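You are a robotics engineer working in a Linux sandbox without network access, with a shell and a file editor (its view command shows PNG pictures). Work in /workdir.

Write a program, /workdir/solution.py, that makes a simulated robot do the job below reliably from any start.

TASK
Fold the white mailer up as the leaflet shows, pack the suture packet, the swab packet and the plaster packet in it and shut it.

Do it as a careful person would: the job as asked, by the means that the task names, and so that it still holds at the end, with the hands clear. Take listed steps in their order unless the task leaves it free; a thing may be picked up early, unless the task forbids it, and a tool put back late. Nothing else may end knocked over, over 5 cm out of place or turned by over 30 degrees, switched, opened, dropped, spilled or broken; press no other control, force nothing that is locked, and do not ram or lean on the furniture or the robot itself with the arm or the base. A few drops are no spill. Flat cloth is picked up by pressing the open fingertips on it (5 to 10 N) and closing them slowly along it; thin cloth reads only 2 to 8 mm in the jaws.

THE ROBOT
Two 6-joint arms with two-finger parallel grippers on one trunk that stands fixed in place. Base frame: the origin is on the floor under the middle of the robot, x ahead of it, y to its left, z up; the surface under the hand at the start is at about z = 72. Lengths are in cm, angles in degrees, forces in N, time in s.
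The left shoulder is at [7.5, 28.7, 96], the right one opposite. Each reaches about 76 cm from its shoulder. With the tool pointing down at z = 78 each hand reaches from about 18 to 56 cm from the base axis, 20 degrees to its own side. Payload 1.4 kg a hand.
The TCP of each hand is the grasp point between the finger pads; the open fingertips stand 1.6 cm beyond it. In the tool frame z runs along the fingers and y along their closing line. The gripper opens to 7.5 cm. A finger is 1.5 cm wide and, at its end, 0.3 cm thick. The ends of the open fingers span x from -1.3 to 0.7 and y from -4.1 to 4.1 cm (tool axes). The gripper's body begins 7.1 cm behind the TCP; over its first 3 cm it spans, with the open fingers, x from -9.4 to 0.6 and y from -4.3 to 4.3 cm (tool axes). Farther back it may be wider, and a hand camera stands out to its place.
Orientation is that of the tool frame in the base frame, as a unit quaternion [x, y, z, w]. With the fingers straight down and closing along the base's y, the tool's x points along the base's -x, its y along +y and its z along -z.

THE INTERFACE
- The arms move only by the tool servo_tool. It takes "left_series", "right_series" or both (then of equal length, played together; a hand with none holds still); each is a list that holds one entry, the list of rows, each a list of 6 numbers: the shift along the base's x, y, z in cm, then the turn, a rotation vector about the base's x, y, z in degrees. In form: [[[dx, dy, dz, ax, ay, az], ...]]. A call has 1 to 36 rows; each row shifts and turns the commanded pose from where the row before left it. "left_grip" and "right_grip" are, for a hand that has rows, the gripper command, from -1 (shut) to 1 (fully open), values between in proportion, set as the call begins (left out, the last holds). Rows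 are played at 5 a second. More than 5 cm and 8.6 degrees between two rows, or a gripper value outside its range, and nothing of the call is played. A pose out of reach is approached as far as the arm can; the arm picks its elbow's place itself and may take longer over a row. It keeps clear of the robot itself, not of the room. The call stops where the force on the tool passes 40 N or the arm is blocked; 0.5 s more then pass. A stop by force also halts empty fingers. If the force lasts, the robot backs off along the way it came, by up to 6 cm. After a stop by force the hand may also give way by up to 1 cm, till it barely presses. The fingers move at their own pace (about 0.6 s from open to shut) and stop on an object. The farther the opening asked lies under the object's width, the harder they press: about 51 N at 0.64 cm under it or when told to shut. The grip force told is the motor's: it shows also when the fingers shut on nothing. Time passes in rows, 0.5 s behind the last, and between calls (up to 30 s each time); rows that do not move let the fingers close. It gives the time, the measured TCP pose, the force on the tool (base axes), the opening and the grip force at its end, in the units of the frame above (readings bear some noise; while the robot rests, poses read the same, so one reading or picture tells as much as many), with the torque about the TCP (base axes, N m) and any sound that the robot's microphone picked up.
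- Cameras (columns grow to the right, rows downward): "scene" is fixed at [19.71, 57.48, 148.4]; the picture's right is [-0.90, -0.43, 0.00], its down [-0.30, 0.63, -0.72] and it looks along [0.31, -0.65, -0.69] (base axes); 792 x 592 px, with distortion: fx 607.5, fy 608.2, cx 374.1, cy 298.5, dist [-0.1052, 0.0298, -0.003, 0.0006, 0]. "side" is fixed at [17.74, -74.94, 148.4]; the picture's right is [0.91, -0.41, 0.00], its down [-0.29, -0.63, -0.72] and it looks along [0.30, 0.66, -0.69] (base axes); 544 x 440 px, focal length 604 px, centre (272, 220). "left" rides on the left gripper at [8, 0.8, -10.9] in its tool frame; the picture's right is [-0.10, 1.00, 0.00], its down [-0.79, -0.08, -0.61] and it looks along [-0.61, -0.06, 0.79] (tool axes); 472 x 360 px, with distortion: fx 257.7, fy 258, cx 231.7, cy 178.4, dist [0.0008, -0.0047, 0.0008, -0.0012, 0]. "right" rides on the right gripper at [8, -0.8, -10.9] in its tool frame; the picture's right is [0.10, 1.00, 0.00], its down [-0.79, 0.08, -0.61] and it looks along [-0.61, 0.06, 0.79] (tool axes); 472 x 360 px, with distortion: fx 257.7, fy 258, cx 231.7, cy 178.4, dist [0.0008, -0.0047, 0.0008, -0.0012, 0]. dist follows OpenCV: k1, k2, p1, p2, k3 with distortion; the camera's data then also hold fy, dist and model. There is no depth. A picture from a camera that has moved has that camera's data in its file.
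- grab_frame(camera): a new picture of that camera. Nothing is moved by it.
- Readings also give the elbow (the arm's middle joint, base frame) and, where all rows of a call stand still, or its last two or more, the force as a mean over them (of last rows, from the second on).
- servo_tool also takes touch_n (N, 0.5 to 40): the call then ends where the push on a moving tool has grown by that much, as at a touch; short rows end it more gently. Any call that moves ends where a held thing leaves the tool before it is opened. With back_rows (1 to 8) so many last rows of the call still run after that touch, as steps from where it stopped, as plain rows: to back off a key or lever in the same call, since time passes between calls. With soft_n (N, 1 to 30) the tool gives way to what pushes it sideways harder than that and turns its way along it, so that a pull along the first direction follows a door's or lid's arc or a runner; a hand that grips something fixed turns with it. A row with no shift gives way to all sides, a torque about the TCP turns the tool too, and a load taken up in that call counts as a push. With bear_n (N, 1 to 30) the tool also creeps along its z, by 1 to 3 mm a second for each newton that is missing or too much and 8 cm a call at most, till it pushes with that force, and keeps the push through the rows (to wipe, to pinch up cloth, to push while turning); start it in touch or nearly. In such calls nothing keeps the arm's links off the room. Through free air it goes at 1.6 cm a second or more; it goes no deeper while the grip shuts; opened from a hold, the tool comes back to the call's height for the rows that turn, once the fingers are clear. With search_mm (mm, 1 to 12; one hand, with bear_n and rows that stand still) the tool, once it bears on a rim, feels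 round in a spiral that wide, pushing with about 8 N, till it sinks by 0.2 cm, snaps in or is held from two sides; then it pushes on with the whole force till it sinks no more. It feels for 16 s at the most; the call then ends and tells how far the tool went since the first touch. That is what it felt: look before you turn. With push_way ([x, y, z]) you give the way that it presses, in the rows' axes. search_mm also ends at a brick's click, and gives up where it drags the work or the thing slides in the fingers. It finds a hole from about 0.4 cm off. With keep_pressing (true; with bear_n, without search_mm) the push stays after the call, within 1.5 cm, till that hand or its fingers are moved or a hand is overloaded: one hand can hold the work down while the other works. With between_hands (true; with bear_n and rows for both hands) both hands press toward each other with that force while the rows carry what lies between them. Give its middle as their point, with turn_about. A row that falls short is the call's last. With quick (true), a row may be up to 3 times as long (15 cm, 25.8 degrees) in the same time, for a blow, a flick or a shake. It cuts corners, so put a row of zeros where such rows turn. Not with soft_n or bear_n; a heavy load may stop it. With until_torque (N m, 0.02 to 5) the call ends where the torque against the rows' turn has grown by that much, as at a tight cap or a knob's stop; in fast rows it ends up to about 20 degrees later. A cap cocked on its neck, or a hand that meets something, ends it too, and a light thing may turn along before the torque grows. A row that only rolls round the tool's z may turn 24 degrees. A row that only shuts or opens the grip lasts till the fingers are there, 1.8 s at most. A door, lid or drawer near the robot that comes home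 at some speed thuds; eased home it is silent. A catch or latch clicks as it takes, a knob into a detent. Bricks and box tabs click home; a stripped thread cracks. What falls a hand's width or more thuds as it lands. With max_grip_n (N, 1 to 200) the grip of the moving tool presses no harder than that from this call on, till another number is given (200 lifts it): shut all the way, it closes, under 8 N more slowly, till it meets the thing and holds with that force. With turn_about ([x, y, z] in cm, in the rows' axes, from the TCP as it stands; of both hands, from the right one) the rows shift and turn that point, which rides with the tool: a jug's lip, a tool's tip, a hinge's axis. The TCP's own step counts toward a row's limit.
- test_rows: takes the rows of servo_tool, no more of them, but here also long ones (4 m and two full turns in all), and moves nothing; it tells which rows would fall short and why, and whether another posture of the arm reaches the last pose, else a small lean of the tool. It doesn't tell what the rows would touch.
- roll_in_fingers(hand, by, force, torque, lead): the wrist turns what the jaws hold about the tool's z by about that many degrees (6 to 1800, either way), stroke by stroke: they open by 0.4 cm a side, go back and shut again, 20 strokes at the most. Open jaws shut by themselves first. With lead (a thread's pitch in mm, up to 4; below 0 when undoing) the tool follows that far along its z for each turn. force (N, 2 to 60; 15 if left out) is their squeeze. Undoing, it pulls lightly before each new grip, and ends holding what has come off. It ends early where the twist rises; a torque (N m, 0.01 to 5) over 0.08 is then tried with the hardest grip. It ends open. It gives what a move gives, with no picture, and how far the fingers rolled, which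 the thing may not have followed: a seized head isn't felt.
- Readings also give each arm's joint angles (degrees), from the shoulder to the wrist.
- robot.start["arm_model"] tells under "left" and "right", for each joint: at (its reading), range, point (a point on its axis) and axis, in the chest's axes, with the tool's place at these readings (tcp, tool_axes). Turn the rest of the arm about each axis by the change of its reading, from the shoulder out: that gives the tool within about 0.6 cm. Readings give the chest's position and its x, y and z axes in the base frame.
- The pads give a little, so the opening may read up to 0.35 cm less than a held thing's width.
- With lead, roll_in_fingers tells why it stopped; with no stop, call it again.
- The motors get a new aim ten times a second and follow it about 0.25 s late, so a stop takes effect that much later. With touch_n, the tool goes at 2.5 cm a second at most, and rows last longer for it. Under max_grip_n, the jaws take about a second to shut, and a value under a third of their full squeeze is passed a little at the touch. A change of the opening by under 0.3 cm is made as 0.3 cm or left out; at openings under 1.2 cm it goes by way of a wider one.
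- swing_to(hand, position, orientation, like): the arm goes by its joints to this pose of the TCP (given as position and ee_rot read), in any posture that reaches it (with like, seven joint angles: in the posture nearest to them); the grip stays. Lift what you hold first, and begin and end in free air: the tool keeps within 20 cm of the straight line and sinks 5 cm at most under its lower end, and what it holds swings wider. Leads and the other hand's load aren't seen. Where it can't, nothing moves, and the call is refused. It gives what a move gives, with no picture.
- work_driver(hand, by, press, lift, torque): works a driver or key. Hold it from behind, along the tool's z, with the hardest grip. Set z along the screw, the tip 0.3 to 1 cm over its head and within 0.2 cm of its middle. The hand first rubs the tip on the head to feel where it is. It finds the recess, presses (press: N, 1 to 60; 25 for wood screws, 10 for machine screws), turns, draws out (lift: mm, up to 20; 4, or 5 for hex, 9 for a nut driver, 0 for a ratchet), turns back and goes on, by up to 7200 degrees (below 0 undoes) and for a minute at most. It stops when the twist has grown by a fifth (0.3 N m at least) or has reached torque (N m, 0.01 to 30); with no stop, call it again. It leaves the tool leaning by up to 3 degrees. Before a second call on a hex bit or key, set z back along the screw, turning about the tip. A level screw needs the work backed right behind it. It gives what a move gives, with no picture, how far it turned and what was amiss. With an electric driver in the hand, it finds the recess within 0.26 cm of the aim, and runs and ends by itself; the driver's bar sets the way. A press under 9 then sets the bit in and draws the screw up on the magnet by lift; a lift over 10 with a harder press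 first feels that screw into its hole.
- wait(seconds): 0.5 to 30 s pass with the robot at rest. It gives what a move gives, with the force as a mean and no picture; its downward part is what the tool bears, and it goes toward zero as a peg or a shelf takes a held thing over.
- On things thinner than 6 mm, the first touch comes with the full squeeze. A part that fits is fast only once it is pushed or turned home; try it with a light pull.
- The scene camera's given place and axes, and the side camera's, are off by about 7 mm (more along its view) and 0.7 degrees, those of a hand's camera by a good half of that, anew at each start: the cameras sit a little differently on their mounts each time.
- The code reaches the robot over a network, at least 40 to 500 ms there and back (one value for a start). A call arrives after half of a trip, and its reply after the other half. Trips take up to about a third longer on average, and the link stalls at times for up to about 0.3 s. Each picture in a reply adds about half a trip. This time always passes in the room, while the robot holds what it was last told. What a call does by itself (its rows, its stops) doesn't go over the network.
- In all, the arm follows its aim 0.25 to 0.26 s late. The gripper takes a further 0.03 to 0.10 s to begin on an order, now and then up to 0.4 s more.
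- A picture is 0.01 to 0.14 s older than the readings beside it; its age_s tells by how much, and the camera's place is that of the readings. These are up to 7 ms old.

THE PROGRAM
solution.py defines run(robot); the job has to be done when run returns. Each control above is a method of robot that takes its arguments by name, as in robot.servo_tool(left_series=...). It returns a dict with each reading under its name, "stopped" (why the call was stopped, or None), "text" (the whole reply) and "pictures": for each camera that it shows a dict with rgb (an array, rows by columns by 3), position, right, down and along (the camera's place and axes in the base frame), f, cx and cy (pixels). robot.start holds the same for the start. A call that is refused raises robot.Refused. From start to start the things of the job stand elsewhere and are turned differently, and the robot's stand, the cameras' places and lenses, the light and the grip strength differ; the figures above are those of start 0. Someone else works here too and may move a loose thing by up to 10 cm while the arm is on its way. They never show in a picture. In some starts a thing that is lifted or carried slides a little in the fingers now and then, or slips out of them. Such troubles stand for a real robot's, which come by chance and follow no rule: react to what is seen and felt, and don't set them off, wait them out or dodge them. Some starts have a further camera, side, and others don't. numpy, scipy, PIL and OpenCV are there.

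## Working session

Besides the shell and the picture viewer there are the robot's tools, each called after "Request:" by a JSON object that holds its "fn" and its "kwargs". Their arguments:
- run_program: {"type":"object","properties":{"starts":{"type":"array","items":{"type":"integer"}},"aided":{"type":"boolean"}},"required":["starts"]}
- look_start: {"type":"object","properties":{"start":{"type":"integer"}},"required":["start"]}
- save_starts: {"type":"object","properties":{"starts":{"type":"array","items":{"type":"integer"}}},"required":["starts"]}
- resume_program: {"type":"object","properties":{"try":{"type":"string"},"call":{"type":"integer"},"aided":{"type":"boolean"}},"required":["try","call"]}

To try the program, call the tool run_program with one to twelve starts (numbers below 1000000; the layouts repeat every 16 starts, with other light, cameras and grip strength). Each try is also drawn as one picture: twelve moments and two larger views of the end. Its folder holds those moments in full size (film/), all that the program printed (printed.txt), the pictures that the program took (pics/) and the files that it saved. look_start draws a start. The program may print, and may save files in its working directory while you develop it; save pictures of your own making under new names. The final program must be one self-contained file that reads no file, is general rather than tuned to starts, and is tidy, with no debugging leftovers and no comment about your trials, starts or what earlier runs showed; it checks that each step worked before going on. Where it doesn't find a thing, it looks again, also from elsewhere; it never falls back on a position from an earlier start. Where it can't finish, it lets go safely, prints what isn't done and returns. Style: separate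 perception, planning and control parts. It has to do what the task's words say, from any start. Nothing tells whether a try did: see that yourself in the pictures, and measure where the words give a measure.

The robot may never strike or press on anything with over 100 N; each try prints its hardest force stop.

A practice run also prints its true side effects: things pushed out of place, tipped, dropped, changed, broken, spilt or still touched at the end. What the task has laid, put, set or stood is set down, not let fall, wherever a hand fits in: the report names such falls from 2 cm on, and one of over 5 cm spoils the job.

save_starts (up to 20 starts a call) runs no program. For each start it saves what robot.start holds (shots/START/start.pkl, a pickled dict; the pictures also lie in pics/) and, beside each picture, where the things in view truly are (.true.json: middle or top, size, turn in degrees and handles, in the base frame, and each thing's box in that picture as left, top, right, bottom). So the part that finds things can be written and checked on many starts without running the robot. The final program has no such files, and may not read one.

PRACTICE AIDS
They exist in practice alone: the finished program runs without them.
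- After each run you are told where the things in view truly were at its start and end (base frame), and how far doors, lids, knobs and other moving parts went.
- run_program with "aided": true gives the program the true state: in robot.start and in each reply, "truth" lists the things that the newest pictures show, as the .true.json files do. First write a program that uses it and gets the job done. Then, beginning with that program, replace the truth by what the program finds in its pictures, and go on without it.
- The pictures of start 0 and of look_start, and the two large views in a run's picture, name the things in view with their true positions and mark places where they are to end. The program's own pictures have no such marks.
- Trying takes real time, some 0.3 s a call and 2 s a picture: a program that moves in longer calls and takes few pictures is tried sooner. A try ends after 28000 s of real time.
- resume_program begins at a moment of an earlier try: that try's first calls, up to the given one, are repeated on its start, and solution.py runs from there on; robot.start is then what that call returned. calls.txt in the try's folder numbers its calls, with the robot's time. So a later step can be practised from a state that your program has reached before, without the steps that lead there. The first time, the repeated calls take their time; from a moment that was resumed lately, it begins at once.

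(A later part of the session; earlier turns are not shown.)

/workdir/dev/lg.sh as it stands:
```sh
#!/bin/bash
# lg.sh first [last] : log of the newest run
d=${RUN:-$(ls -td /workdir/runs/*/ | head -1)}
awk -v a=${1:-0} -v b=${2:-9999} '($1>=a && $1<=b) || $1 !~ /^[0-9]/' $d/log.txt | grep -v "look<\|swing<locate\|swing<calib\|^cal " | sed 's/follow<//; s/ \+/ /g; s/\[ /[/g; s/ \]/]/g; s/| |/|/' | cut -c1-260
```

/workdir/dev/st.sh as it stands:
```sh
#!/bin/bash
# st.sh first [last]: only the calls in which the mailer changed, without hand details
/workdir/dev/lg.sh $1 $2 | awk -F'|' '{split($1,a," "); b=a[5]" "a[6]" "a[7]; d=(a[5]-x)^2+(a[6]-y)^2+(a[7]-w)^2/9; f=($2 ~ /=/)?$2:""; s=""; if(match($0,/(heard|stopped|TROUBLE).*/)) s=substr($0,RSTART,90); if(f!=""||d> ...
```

View /workdir/tmp/m.png

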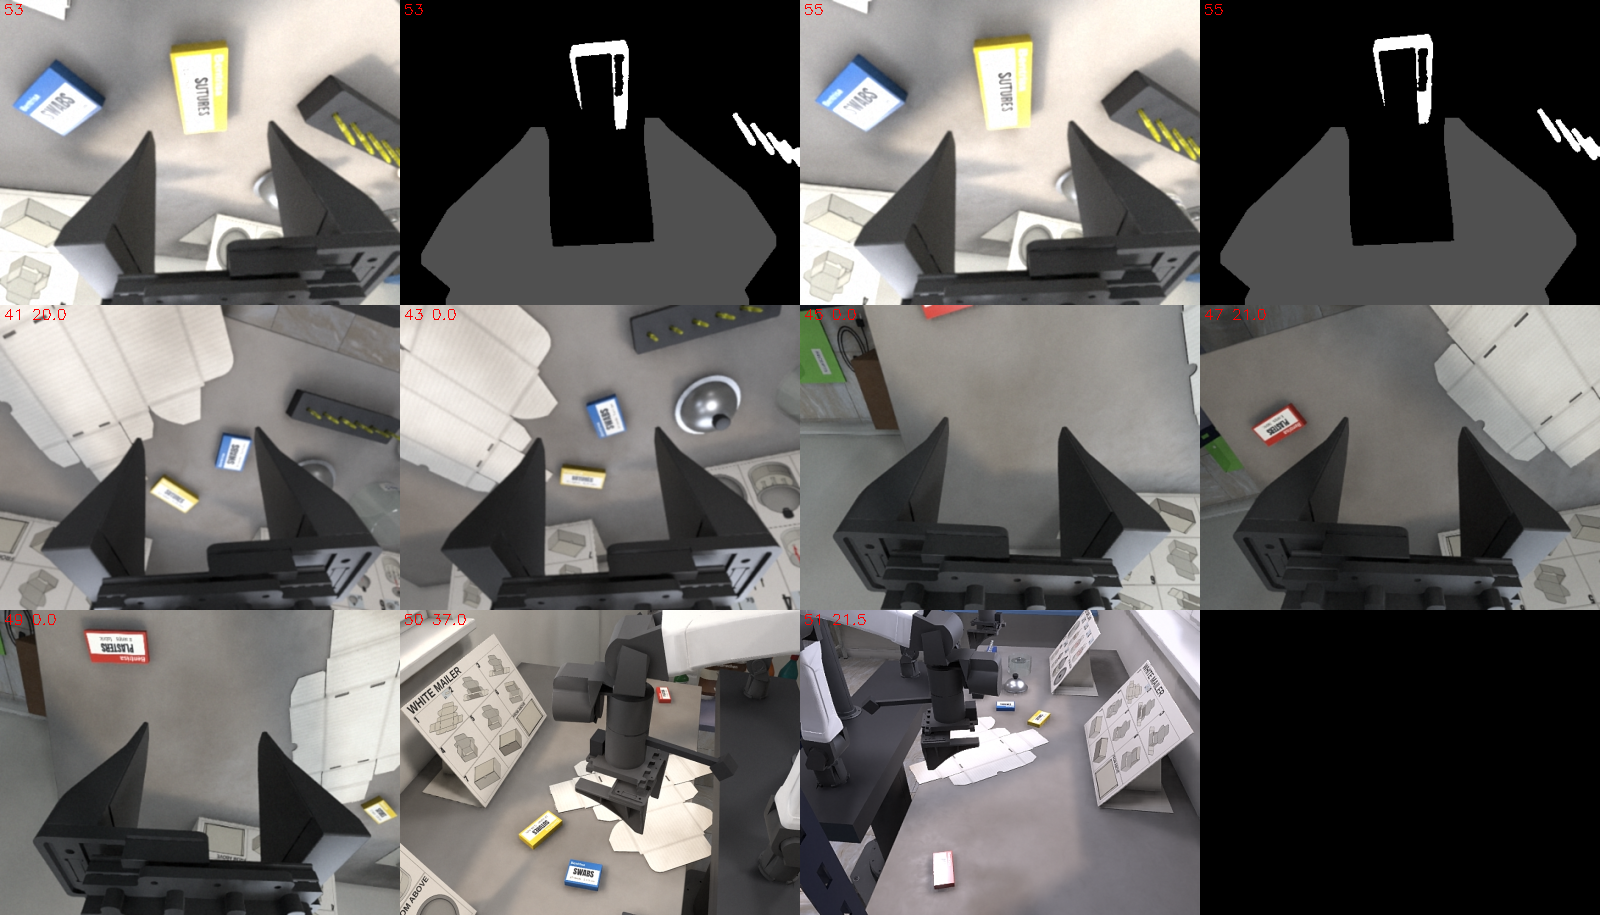

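```bash
cd /workdir; RUN=runs/049_start1 dev/st.sh 52 | cut -c1-6000; grep "MARK\|TROUBLE" runs/049_start1/log.txt | cut -c1-60 | tr '\n' ';'
```

```text
52 swing [38.3 -18.9 7]; 62 moving [swab packet aside]; 63 swing [38.3 -18.9 7]; 83 drag [36.7 -6.8 7]; 89 laying [mailer straight ]; 90 swing [36.7 -6.7 7]; 97 drag [36.2 -2.6 5]; 102 laying [mailer straight ]; 103 swing [36.2 -2.6 5]; 110 drag [36.2 -0.8 3]; 120 pinch_fold Lin=18; 126 creasing [inner wall ]; 127 swing [36.2 -0.7 4]; 131 pinch_fold Rin=52; 132 Rin=22; 137 raising [front wall ]; 138 swing [36.1 -0.2 2]; 142 pinch_fold front=52; 143 front=22; 149 raising [front wall ]; 150 swing [36.1 -0.2 1]; 153 pinch_fold front=49; 154 front=66; 155 front=82; 156 front=98; 157 front=113; 158 front=127; 159 front=137 Lfe=-4 Rfe=-4; 164 front=113 Lfe=-1 Rfe=-1; 165 front=84; 166 front=79; 170 raising [back wall ]; 171 swing [36.7 -0.1 1]; 173 pin Rtop=-5 Rin=6; 186 unpin Rtop=-1 Rin=14; 189 raising [back wall ]; 190 swing [36.7 0.0 1]; 192 pin Rtop=-5 Rin=6; 197 pinch_fold back=3; 205 unpin Rtop=-2 Rin=14; 208 raising [back wall ]; 209 swing [36.9 0.3 -0]; 211 pin Rtop=-5 Rin=5; 216 pinch_fold back=45 Lbe=9 Rout=-2; 217 back=11 Lbe=-0; 226 push_along back=73 lid=9 Rin=9; 227 back=121 lid=6 Rout=0 Rin=5; 228 back=143 lid=1 Lbe=-11 Rbe=-11; 229 back=106 Lbe=-2 Rbe=-2 Rout=-3; 231 swing back=77; 234 unpin Rout=0 Rtop=-1 Rin=13; 238 folding [ears in ]; 239 swing [36.9 0.6 -1]; 246 slide [41.2 0.1 -1] back=73; 256 pin Rtop=-4 Rin=5; 258 push_along Lfe=102; 259 front=72 Lfe=146; 260 Lfe=78; 266 Lbe=16; 267 back=62 Lbe=146; 269 Lbe=79; 273 unpin Rtop=-2 Rin=13; 277 folding [ears in ]; 278 swing [41.2 0.3 -1]; 280 pin Ltop=-5 Lin=6; 282 push_along front=79 Rfe=97; 283 front=72 Rfe=146; 284 Rfe=78; 290 Rbe=15; 291 back=59 Rbe=144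; 293 Rbe=78; 297 unpin Ltop=-1 Lin=13; 301 locking [side wall ]; 302 swing [41.3 0.1 -1]; 306 draw front=77; 307 back=75 lid=-1 Lbe=84; 308 back=90 Lfe=81 Lbe=87; 311 front=84 back=87; 314 front=87; 319 lift_side_wall Rout=3 Rtop=3 Rin=25; 320 Rout=9 Rtop=6 Rin=31; 321 Rfe=86 Rbe=86 Rout=63 Rin=26; 322 Rfe=80 Rout=32 Rtop=2 Rin=22; 323 Rin=20; 328 roll_side_wall Rfe=86 Rout=60 Rin=22; 329 Rout=64; 330 Rout=72; 331 Rfe=90 Rbe=90 Rout=90 Rtop=34 Rin=54; 332 Rtop=44 Rin=61; 333 Rtop=55 Rin=74; 334 Rout=88 Rin=90; 335 seat_side_wall Rin=100; 336 Rin=112; 337 Rout=90 Rtop=59 Rin=121; 339 Rtop=61; 341 Lbe=84 Rout=88 Rtop=48 Rin=104; 342 Rtop=46 Rin=97; 343 Rout=84 Rtop=43 Rin=90; 344 Rtop=34 Rin=70; 346 let_go_of_ears front=80 Lfe=78 Lbe=80; 347 swing Rfe=78 Rout=50; 348 Rbe=79; 351 locking [side wall ]; 352 swing [41.4 -0.1 -1]; 354 approach back=77; 356 draw back=81; 357 front=85 Lfe=81; 358 front=88 Lbe=82; 361 back=86; 364 swing Rfe=84; 365 roll_side_wall Rbe=83 Rout=47; 366 Rfe=79 Rbe=79 Rout=30 Rtop=37 Rin=80; 367 Rtop=34 Rin=70; 368 [41.7 1.5 -2] Lfe=107 Lbe=101 Rout=25 Rtop=42; 369 Lbe=104 Rbe=82 Rout=36; 370 Rout=33 Rtop=54 Rin=62; 371 Rbe=80 Rout=28 Rtop=74 Rin=46; 372 seat_side_wall [41.6 3.0 -2] back=91 Lfe=123 Lbe=118 Rfe=25 Rout=4 Rtop=48 Rin=61 stopped:stopped in row 3 (right hand): the held thing left the tool; the commanded pose is; 373 Rtop=45; 375 [41.6 4.2 -4] Lfe=137 Lbe=131 Rfe=21 Rout=0 Rtop=47; 376 [41.6 5.4 -3] front=75 back=84 Lfe=141 Lbe=133 Rfe=47 Rtop=43 Rin=51; 378 Rtop=6 Rin=86; 379 Rtop=22 Rin=70; 380 Rfe=61 Rout=12; 381 back=82 Rfe=74; 382 Rfe=88; 383 front=73 back=72 Lbe=123 Rfe=64; 385 let_go_of_ears [39.2 4.4 -9] front=69 back=64 Lfe=84 Lbe=80; 390 locking [side wall ]; 391 swing [39.2 4.4 -9]; 398 slide [41.3 0.1 -1]; 410 draw front=71 back=67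; 411 back=78; 412 back=93 Lbe=82; 418 front=68 back=90; 421 front=72 back=83 Lfe=89; 424 let_go_of_ears [42.4 -0.1 -1] front=66 Lfe=84 Lbe=80; 426 the [don't come square]TROUBLE the walls don't come square; 427 back_off [42.4 -0.1 -1]; 437 locking [side wall ]; 438 swing [42.4 -0.1 -1]; 440 approach back=77; 442 draw back=82; 443 front=74; 444 front=82 Lbe=82; 447 front=87 back=86; 451 approach Lfe=86; 453 lift_side_wall Rtop=29; 454 Lfe=89 Lout=4 Rout=14 Rtop=43 Rin=73; 454 a [fell short of]TROUBLE a hand fell short of its pose; 455 back_off [42.4 -0.5 -1] front=75 back=73 Lbe=85 Lout=2 Rout=27 Rtop=34; 456 Lfe=24 Lbe=62; 457 Lfe=50; 458 Rout=23 Rin=70; 459 front=77; 462 swing back=77; 465 locking [side wall ]; 466 swing [42.5 -0.5 -1]; 470 draw front=80 back=80; 471 back=89; 472 back=91 Lbe=67; 475 front=86 back=88 Lfe=52; 479 roll_side_wall Rbe=77 Rout=14; 480 Rout=-0 Rtop=31; 481 [43.1 -1.2 -0] Rtop=18 Rin=67; 482 Rout=12 Rtop=24 Rin=64; 483 Rfe=70; 484 Rfe=81; 485 Lfe=50; 487 seat_side_wall Rfe=83; 488 Rfe=88; 492 Rfe=76; 493 Rfe=65; 497 let_go_of_ears front=80 back=77; 502 end [ ]; 503 swing [43.1 -1.4 -0]; 
0 MARK finding the blank;51 MARK creasing an inner wall;51 MARK laying the mailer straight;51 MARK moving the suture packet aside;62 MARK moving the swab packet aside;89 MARK laying the mailer straight;102 MARK laying the mailer straight;126 MARK creasing an inner wall;137 MARK raising the front wall;149 MARK raising the front wall;170 MARK raising the back wall;189 MARK raising the back wall;208 MARK raising the back wall;238 MARK folding the ears in;238 MARK laying the mailer straight;277 MARK folding the ears in;301 MARK locking a side wall;351 MARK locking a side wall;390 MARK locking a side wall;390 MARK laying the mailer straight;426 TROUBLE the walls don't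 come square;437 MARK locking a side wall;454 TROUBLE a hand fell short of its pose;465 MARK locking a side wall;502 MARK end;
```

```bash
cd /workdir && ls && wc -l src/* dev/*.py
```

```text
build.py
dev
pics
runs
shots
solution.py
src
start0
tmp
tools_mosaic.py
    71 src/00_head.py
   125 src/10_model.py
   150 src/20_arm.py
   237 src/30_see.py
   114 src/35_table.py
   228 src/40_plan.py
   178 src/50_ctl.py
   365 src/60_moves.py
   313 src/70_job.py
    21 dev/cal_extract.py
    47 dev/cal_fit.py
    18 dev/ck.py
    39 dev/dry.py
    35 dev/e1.py
    21 dev/e2.py
    38 dev/e3.py
    22 dev/e4.py
    32 dev/e5.py
    18 dev/e6.py
     5 dev/e7.py
    42 dev/flatfit.py
    29 dev/gen_cal.py
    15 dev/gen_guard.py
   130 dev/geo.py
     9 dev/hist.py
    80 dev/hooks.py
    36 dev/hooks_old.py
    68 dev/kin.py
    49 dev/kinbot.py
   117 dev/lib.py
     9 dev/load.py
    12 dev/mos.py
    10 dev/peek.py
     7 dev/rect.py
    13 dev/rows.py
   161 dev/sim.py
    46 dev/tape.py
    20 dev/views.py
    11 dev/vw.py
  2941 total
```

```bash
cd /workdir && cat src/00_head.py src/10_model.py src/20_arm.py
```

```text
"""Folds the white mailer up, packs the three packets in it and shuts it.

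Lengths are in cm, angles in degrees, forces in N. The mailer's own frame has its origin on the
table under the middle of its floor, u toward the lid, v to the left of that and z up.
"""
import re
from contextlib import contextmanager, suppress
from dataclasses import dataclass, field, replace

import cv2
import numpy as np
from scipy.ndimage import map_coordinates
from scipy.optimize import least_squares
from scipy.spatial.transform import Rotation

TABLE_Z = 72.0
SIDES = LEFT, RIGHT = 1, -1
SIDE_NAME = {LEFT: "left", RIGHT: "right"}


class Trouble(Exception):
    """A step did not go as planned."""


class GiveUp(Exception):
    """A step has failed too often."""


# ======================================================================================
# Geometry
# ======================================================================================

def unit(vector):
    vector = np.asarray(vector, float)
    return vector / np.linalg.norm(vector, axis=-1, keepdims=True)


def cross_matrix(a):
    return np.array([[0, -a[2], a[1]], [a[2], 0, -a[0]], [-a[1], a[0], 0]])


def rotation(rotvec):
    """Matrix of a rotation vector in degrees."""
    return cv2.Rodrigues(np.radians(np.asarray(rotvec, float)))[0]


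def rotvec_of(matrix):
    return np.degrees(Rotation.from_matrix(matrix).as_rotvec())


def about_z(angle):
    return rotation([0, 0, angle])


def cosd(angle):
    return np.cos(np.radians(angle))


def sind(angle):
    return np.sin(np.radians(angle))


def wrapped(angle, period=360):
    return (angle + period / 2) % period - period / 2


def steps(first, last, most):
    """Evenly spaced values from first to last, no more than `most` apart."""
    return np.linspace(first, last, int(np.ceil(abs(last - first) / most)) + 1)


# ======================================================================================
# The mailer: panels joined by creases
# ======================================================================================

CARD = 0.3
HALF_DEPTH, HALF_WIDTH, HEIGHT = 5.4, 9.32, 6.32
LID_DEPTH = 10.48


@dataclass
class Panel:
    parent: str
    crease: tuple       # a point (u, v) of the crease that joins it to its parent, on the flat blank
    axis: tuple         # direction (u, v) about which it folds up
    outline: list       # convex outline on the flat blank


def rectangle(u0, u1, v0, v1):
    return [(u0, v0), (u1, v0), (u1, v1), (u0, v1)]


def part(side, name):
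    return f"{SIDE_NAME[side]} {name}"


def make_panels():
    tuck = [(22.2, 7.9), (25.9, 7.85), (26.9, 7.55), (27.6, 6.85), (27.9, 5.85)]
    ear = [(5.85, 9.0), (5.85, 13.7), (6.2, 14.1), (9.95, 14.1), (11.35, 11.7), (11.4, 9.0)]
    wing = [(11.9, 8.25), (12.6, 10.3), (14.2, 12.3), (16.4, 13.75), (19.6, 13.75), (21.45, 8.25)]
    panels = {
        "floor": Panel("", (0, 0), (0, 0), rectangle(-5.4, 5.4, -9.32, 9.32)),
        "front wall": Panel("floor", (-5.4, 0), (0, 1), rectangle(-11.7, -5.4, -9.1, 9.1)),
        "back wall": Panel("floor", (5.4, 0), (0, -1), rectangle(5.4, 11.72, -9.1, 9.1)),
        "lid": Panel("back wall", (11.72, 0), (0, -1), rectangle(11.72, 22.2, -8.35, 8.35)),
        "tuck flap": Panel("lid", (22.2, 0), (0, -1), [(u, -v) for u, v in tuck] + tuck[::-1]),
    }
    for side in (LEFT, RIGHT):
        for name, parent, crease, outline in (
                ("front ear", "front wall", 9.0, [(-u, v) for u, v in ear]),
                ("back ear", "back wall", 9.0, ear),
                ("outer wall", "floor", 9.32, rectangle(-5.52, 5.52, 9.32, 15.64)),
                ("wall top", part(side, "outer wall"), 15.64, rectangle(-5.15, 5.15, 15.64, 16.3)),
                ("inner wall", part(side, "wall top"), 16.3,
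                 [(-5.15, 16.3), (5.15, 16.3), (4.85, 22.5), (-4.85, 22.5)]),
                ("lid wing", "lid", 8.25, wing)):
            panels[part(side, name)] = Panel(parent, (0, side * crease), (side, 0),
                                             [(u, side * v) for u, v in outline])
    for panel in panels.values():
        outline = np.array(panel.outline, float)
        turns_left = cv2.contourArea(np.float32(outline), oriented=True) > 0
        panel.outline = outline if turns_left else outline[::-1]
    return panels


PANELS = make_panels()
CREASES = [name for name in PANELS if name != "floor"]


@dataclass
class Mailer:
    """Where the mailer lies and how far each crease is folded."""
    x: float
    y: float
    yaw: float
    folds: dict = field(default_factory=lambda: dict.fromkeys(CREASES, 0.0))

    @property
    def origin(self):
        return np.array([self.x, self.y, TABLE_Z])

    @property
    def pose(self):
        return np.array([self.x, self.y, self.yaw])

    def moved_to(self, x, y, yaw):
        return replace(self, x=x, y=y, yaw=yaw)

    def bend(self, side):
        """How far a side's inner wall is turned against its outer wall."""
        return self.folds[part(side, "wall top")] + self.folds[part(side, "inner wall")]

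    def with_folds(self, folds):
        return replace(self, folds={**self.folds, **folds})

    def panel_frames(self):
        """For each panel, the turn and shift that take it from the flat blank to where it is."""
        frames = {"floor": (about_z(self.yaw), self.origin)}
        for name in CREASES:
            panel = PANELS[name]
            turn = rotation(np.array([*panel.axis, 0]) * self.folds[name])
            pivot = np.array([*panel.crease, CARD / 2])
            parent_turn, parent_shift = frames[panel.parent]
            frames[name] = parent_turn @ turn, parent_turn @ (pivot - turn @ pivot) + parent_shift
        return frames

    def corners(self):
        """The corners of each panel, in the base frame."""
        return [np.c_[PANELS[name].outline, np.zeros(len(PANELS[name].outline))] @ turn.T + shift
                for name, (turn, shift) in self.panel_frames().items()]


PACKET_HEIGHT = 1.6


@dataclass
class Packet:
    name: str
    length: float
    width: float
    hue: float          # of its carton, in degrees
    x: float = 0.0
    y: float = 0.0
    yaw: float = 0.0    # of its length
    level: float = 0.0  # of its underside, above the table

    def corners(self, margin=0.0):
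        half = self.length / 2 + margin, self.width / 2 + margin
        return np.array([(u, v, self.level + z) for z in (0, PACKET_HEIGHT) for u, v in rectangle(
            -half[0], half[0], -half[1], half[1])]) @ about_z(self.yaw).T + [self.x, self.y, TABLE_Z]


PACKETS = (Packet("suture packet", 9.5, 4.8, 54), Packet("swab packet", 7.0, 5.4, 215),
           Packet("plaster packet", 8.5, 4.2, 357))


# ======================================================================================
# The arms: kinematics, and how the true pose differs from the one that is read
# ======================================================================================

JOINTS = [0, 1, 3, 4, 5, 6]                                     # of the seven that are listed
STIFFNESS = np.array([75, 80, 72, 13, 11, 9.0])                 # N m per rad
FRICTION_LAG = np.array([0.35, 1.16, 0.85, 0.77, 0.68, 0.7])    # reading behind the command
BACKLASH = np.array([0.17, 0.08, 0.03, 0.04, 0.11, 0.09])       # link behind the reading
SAG = np.array([0, 0.02, 0, 0.3, 1.3, 0.4])                     # reading off the command, deg per N m
FLEX = np.array([0, 0.04, -0.03, 0.5, 1.15, 0])                 # link off the reading, deg per N m
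# Spread of what calibration finds: joint zeros, camera mount (shift, turn), arm foot (shift, turn).
CALIBRATION_SPREAD = np.repeat([0.8, 2.5, 0.3, 0.35, 1.2, 0.8], 3)
# Sections of a finger, from its end up: z, least and greatest x, and thickness, in the tool frame.
FINGER = ((1.6, -0.85, 0.25, 0.24), (0, -2.2, 0.3, 0.6), (-2.7, -4.5, 0.45, 1.5), (-5.2, -9.2, 0.6, 2.35),
          (-7.1, -9.4, 0.6, 2.35))
HAND_CORNERS = np.array([(x, y, z) for x, y, z in ((9, 1.5, -10), (9.5, 1.5, -13), (-9.4, 6, -6), (0.6, 6, -6))
                         for y in (-y, y)])
BEAM_CORNER = 16, 87    # x and z of its upper front edge


def hand_shapes(opening):
    """Convex pieces of the fingers and the gripper's body, in the tool frame."""
    pieces = [[(x, way * (opening / 2 + y), z) for z, *xs, thickness in pair for x in xs for y in (0, thickness)]
              for way in (1, -1) for pair in zip(FINGER, FINGER[1:])]
    return np.array([*pieces, [(x, y, z) for x in (-9.4, 0.6) for y in (-4.3, 4.3) for z in (-7.1, -10)]])


class Arm:
    def __init__(self, start, side):
        model = start["arm_model"][SIDE_NAME[side]]
        chest, axes = np.array(start["chest position"]), np.array(start["chest axes"])
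        self.home = np.array(model["at"])[JOINTS]
        self.limits = np.array(model["range"])[JOINTS].T
        self.points = np.array(model["point"])[JOINTS] @ axes + chest
        self.axes = unit(np.array(model["axis"])[JOINTS] @ axes)
        self.tcp = np.array(model["tcp"]) @ axes + chest
        self.tool = Rotation.from_matrix((np.array(model["tool_axes"]) @ axes).T).as_matrix()
        self.errors = np.zeros(len(CALIBRATION_SPREAD))

    def chain(self, q):
        """TCP, tool axes, and a point and the direction of each joint's axis."""
        turn, shift, points, axes = np.eye(3), np.zeros(3), [], []
        for point, axis, angle in zip(self.points, self.axes, q - self.home):
            points.append(turn @ point + shift)
            axes.append(turn @ axis)
            turn = turn @ rotation(axis * angle)
            shift = points[-1] - turn @ point
        return turn @ self.tcp + shift, turn @ self.tool, np.array(points), np.array(axes)

    def pose(self, q):
        return self.chain(q)[:2]

    def solve(self, point, turn, q, at, limits):
        """Joint angles near q that bring the hand's point `at` to a pose; None if it is out of reach.

        Where a joint is at the end of its range, the hand may lean a little off the wanted turn.
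        """
        low, high = limits + [[2], [-2]]
        for lever in (15, 1.5):
            for _ in range(25):
                tcp, tool, points, axes = self.chain(q)
                reached, twist = tcp + tool @ at, rotvec_of(turn @ tool.T)
                error = np.r_[point - reached, lever * np.radians(twist)]
                if np.linalg.norm(error) < 0.01:
                    return q
                jacobian = np.vstack([np.cross(axes, reached - points).T, lever * axes.T])
                for _ in range(2):
                    step = np.degrees(jacobian.T @ np.linalg.solve(jacobian @ jacobian.T + 0.3 * np.eye(6), error))
                    jacobian[:, (q <= low) & (step < 0) | (q >= high) & (step > 0)] = 0
                q = np.clip(q + step * min(1, 25 / (np.abs(step).max() + 1e-9)), low, high)
                if np.abs(step).max() < 0.003:
                    break
        return q if np.linalg.norm(point - reached) < 0.2 and np.linalg.norm(twist) < 12 else None

    def torques(self, q, point, force):
        """What each joint bears when a force acts on the hand at a point."""
        _, _, points, axes = self.chain(q)
        return np.cross(axes, point - points) @ force / 100

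    def weight_torques(self, q):
        tcp, tool, points, axes = self.chain(q)
        masses = ((1, 1.0, (points[1] + points[2]) / 2), (2, 1.1, (points[2] + points[3]) / 2),
                  (3, 0.5, 0.8 * points[3] + 0.2 * tcp), (5, 0.8, tcp + tool @ [-3, 0, -12]))
        return sum(np.cross(axes, middle - points)[:, 2] * (np.arange(6) <= link) * -0.0981 * mass
                   for link, mass, middle in masses)

    def joint_errors(self, q, moving):
        return self.errors[:6] + FLEX * self.weight_torques(q) - BACKLASH * moving

    def true_pose(self, q, moving):
        """Where the TCP truly is at these readings; `moving` tells each joint's last direction."""
        tcp, tool = self.pose(q + self.joint_errors(q, moving))
        foot, tilt = self.points[0], rotation(self.errors[15:])
        return foot + self.errors[12:15] + tilt @ (tcp - foot), tilt @ tool

    def readings_for(self, point, turn, q, at):
        """Readings near q at which the hand's point `at` truly has this pose, backlash aside."""
        foot, tilt = self.points[0], rotation(self.errors[15:])
        errors = self.joint_errors(q, 0)
        found = self.solve(foot + tilt.T @ (point - foot - self.errors[12:15]), tilt.T @ turn, q + errors, at,
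                           self.limits + errors)
        return None if found is None else found - errors

    def reaches(self, point, turn, at):
        """Whether the hand's point `at` gets to this pose with some reach to spare."""
        point = point + 1.2 * unit(point - self.points[1])
        q = self.solve(point, turn, self.home, at, self.limits + [[4], [-4]])
        return q is not None and np.linalg.norm(rotvec_of(turn @ self.pose(q)[1].T)) < 1 and self.near_trunk(q) == 0

    def near_trunk(self, q):
        """How far the hand is too near to the beam that carries the arms."""
        tcp, tool = self.pose(q)
        x, _, z = (tcp + HAND_CORNERS @ tool.T).T
        return max(np.minimum(BEAM_CORNER[0] - x, BEAM_CORNER[1] - z).max() + 3, 0)

    def clear_of_trunk(self, q):
        tcp, tool = self.pose(q)
        found = self.solve(tcp + [self.near_trunk(q), 0, 0], tool, q, np.zeros(3), self.limits)
        return q if found is None else found

    def true_camera(self, view):
        """Place and axes (rows) of the hand's camera when it took this view."""
        tcp, tool = view.read_pose
        true_tcp, true_tool = self.true_pose(view.joints, view.moving)
        offset = tool.T @ (view.read_position - tcp) + self.errors[6:9]
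        return true_tcp + true_tool @ offset, view.read_axes @ tool @ (true_tool @ rotation(self.errors[9:12])).T

    def calibrate(self, sightings):
        """Fits the arm's errors to (view, found camera place, found axes, covariance) of several views."""
        for _ in range(4):
            normal, right = np.diag(CALIBRATION_SPREAD ** -2), -self.errors / CALIBRATION_SPREAD ** 2
            misfits = []
            for view, position, axes, covariance in sightings:
                expected, expected_axes = self.true_camera(view)
                misfit = np.r_[position - expected, rotvec_of(axes.T @ expected_axes)]
                _, tool, points, joint_axes = self.chain(view.joints)
                by_joints = np.vstack([np.radians(np.cross(joint_axes, expected - points).T), joint_axes.T])
                by_foot = np.eye(6)
                by_foot[:3, 3:] = -np.radians(cross_matrix(expected - points[0]))
                jacobian = np.hstack([by_joints, np.kron(np.eye(2), tool), by_foot])
                weight = np.linalg.inv(covariance + 0.1 ** 2 * by_joints @ by_joints.T + 0.03 ** 2 * np.eye(6))
                misfits.append(np.sqrt(misfit @ weight @ misfit / 6))
                if self.errors.any():
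                    weight = weight / (1 + (misfits[-1] / 3) ** 2)
                normal += jacobian.T @ weight @ jacobian
                right += jacobian.T @ weight @ misfit
            self.errors = self.errors + np.linalg.solve(normal, right)
        return np.array(misfits)
```

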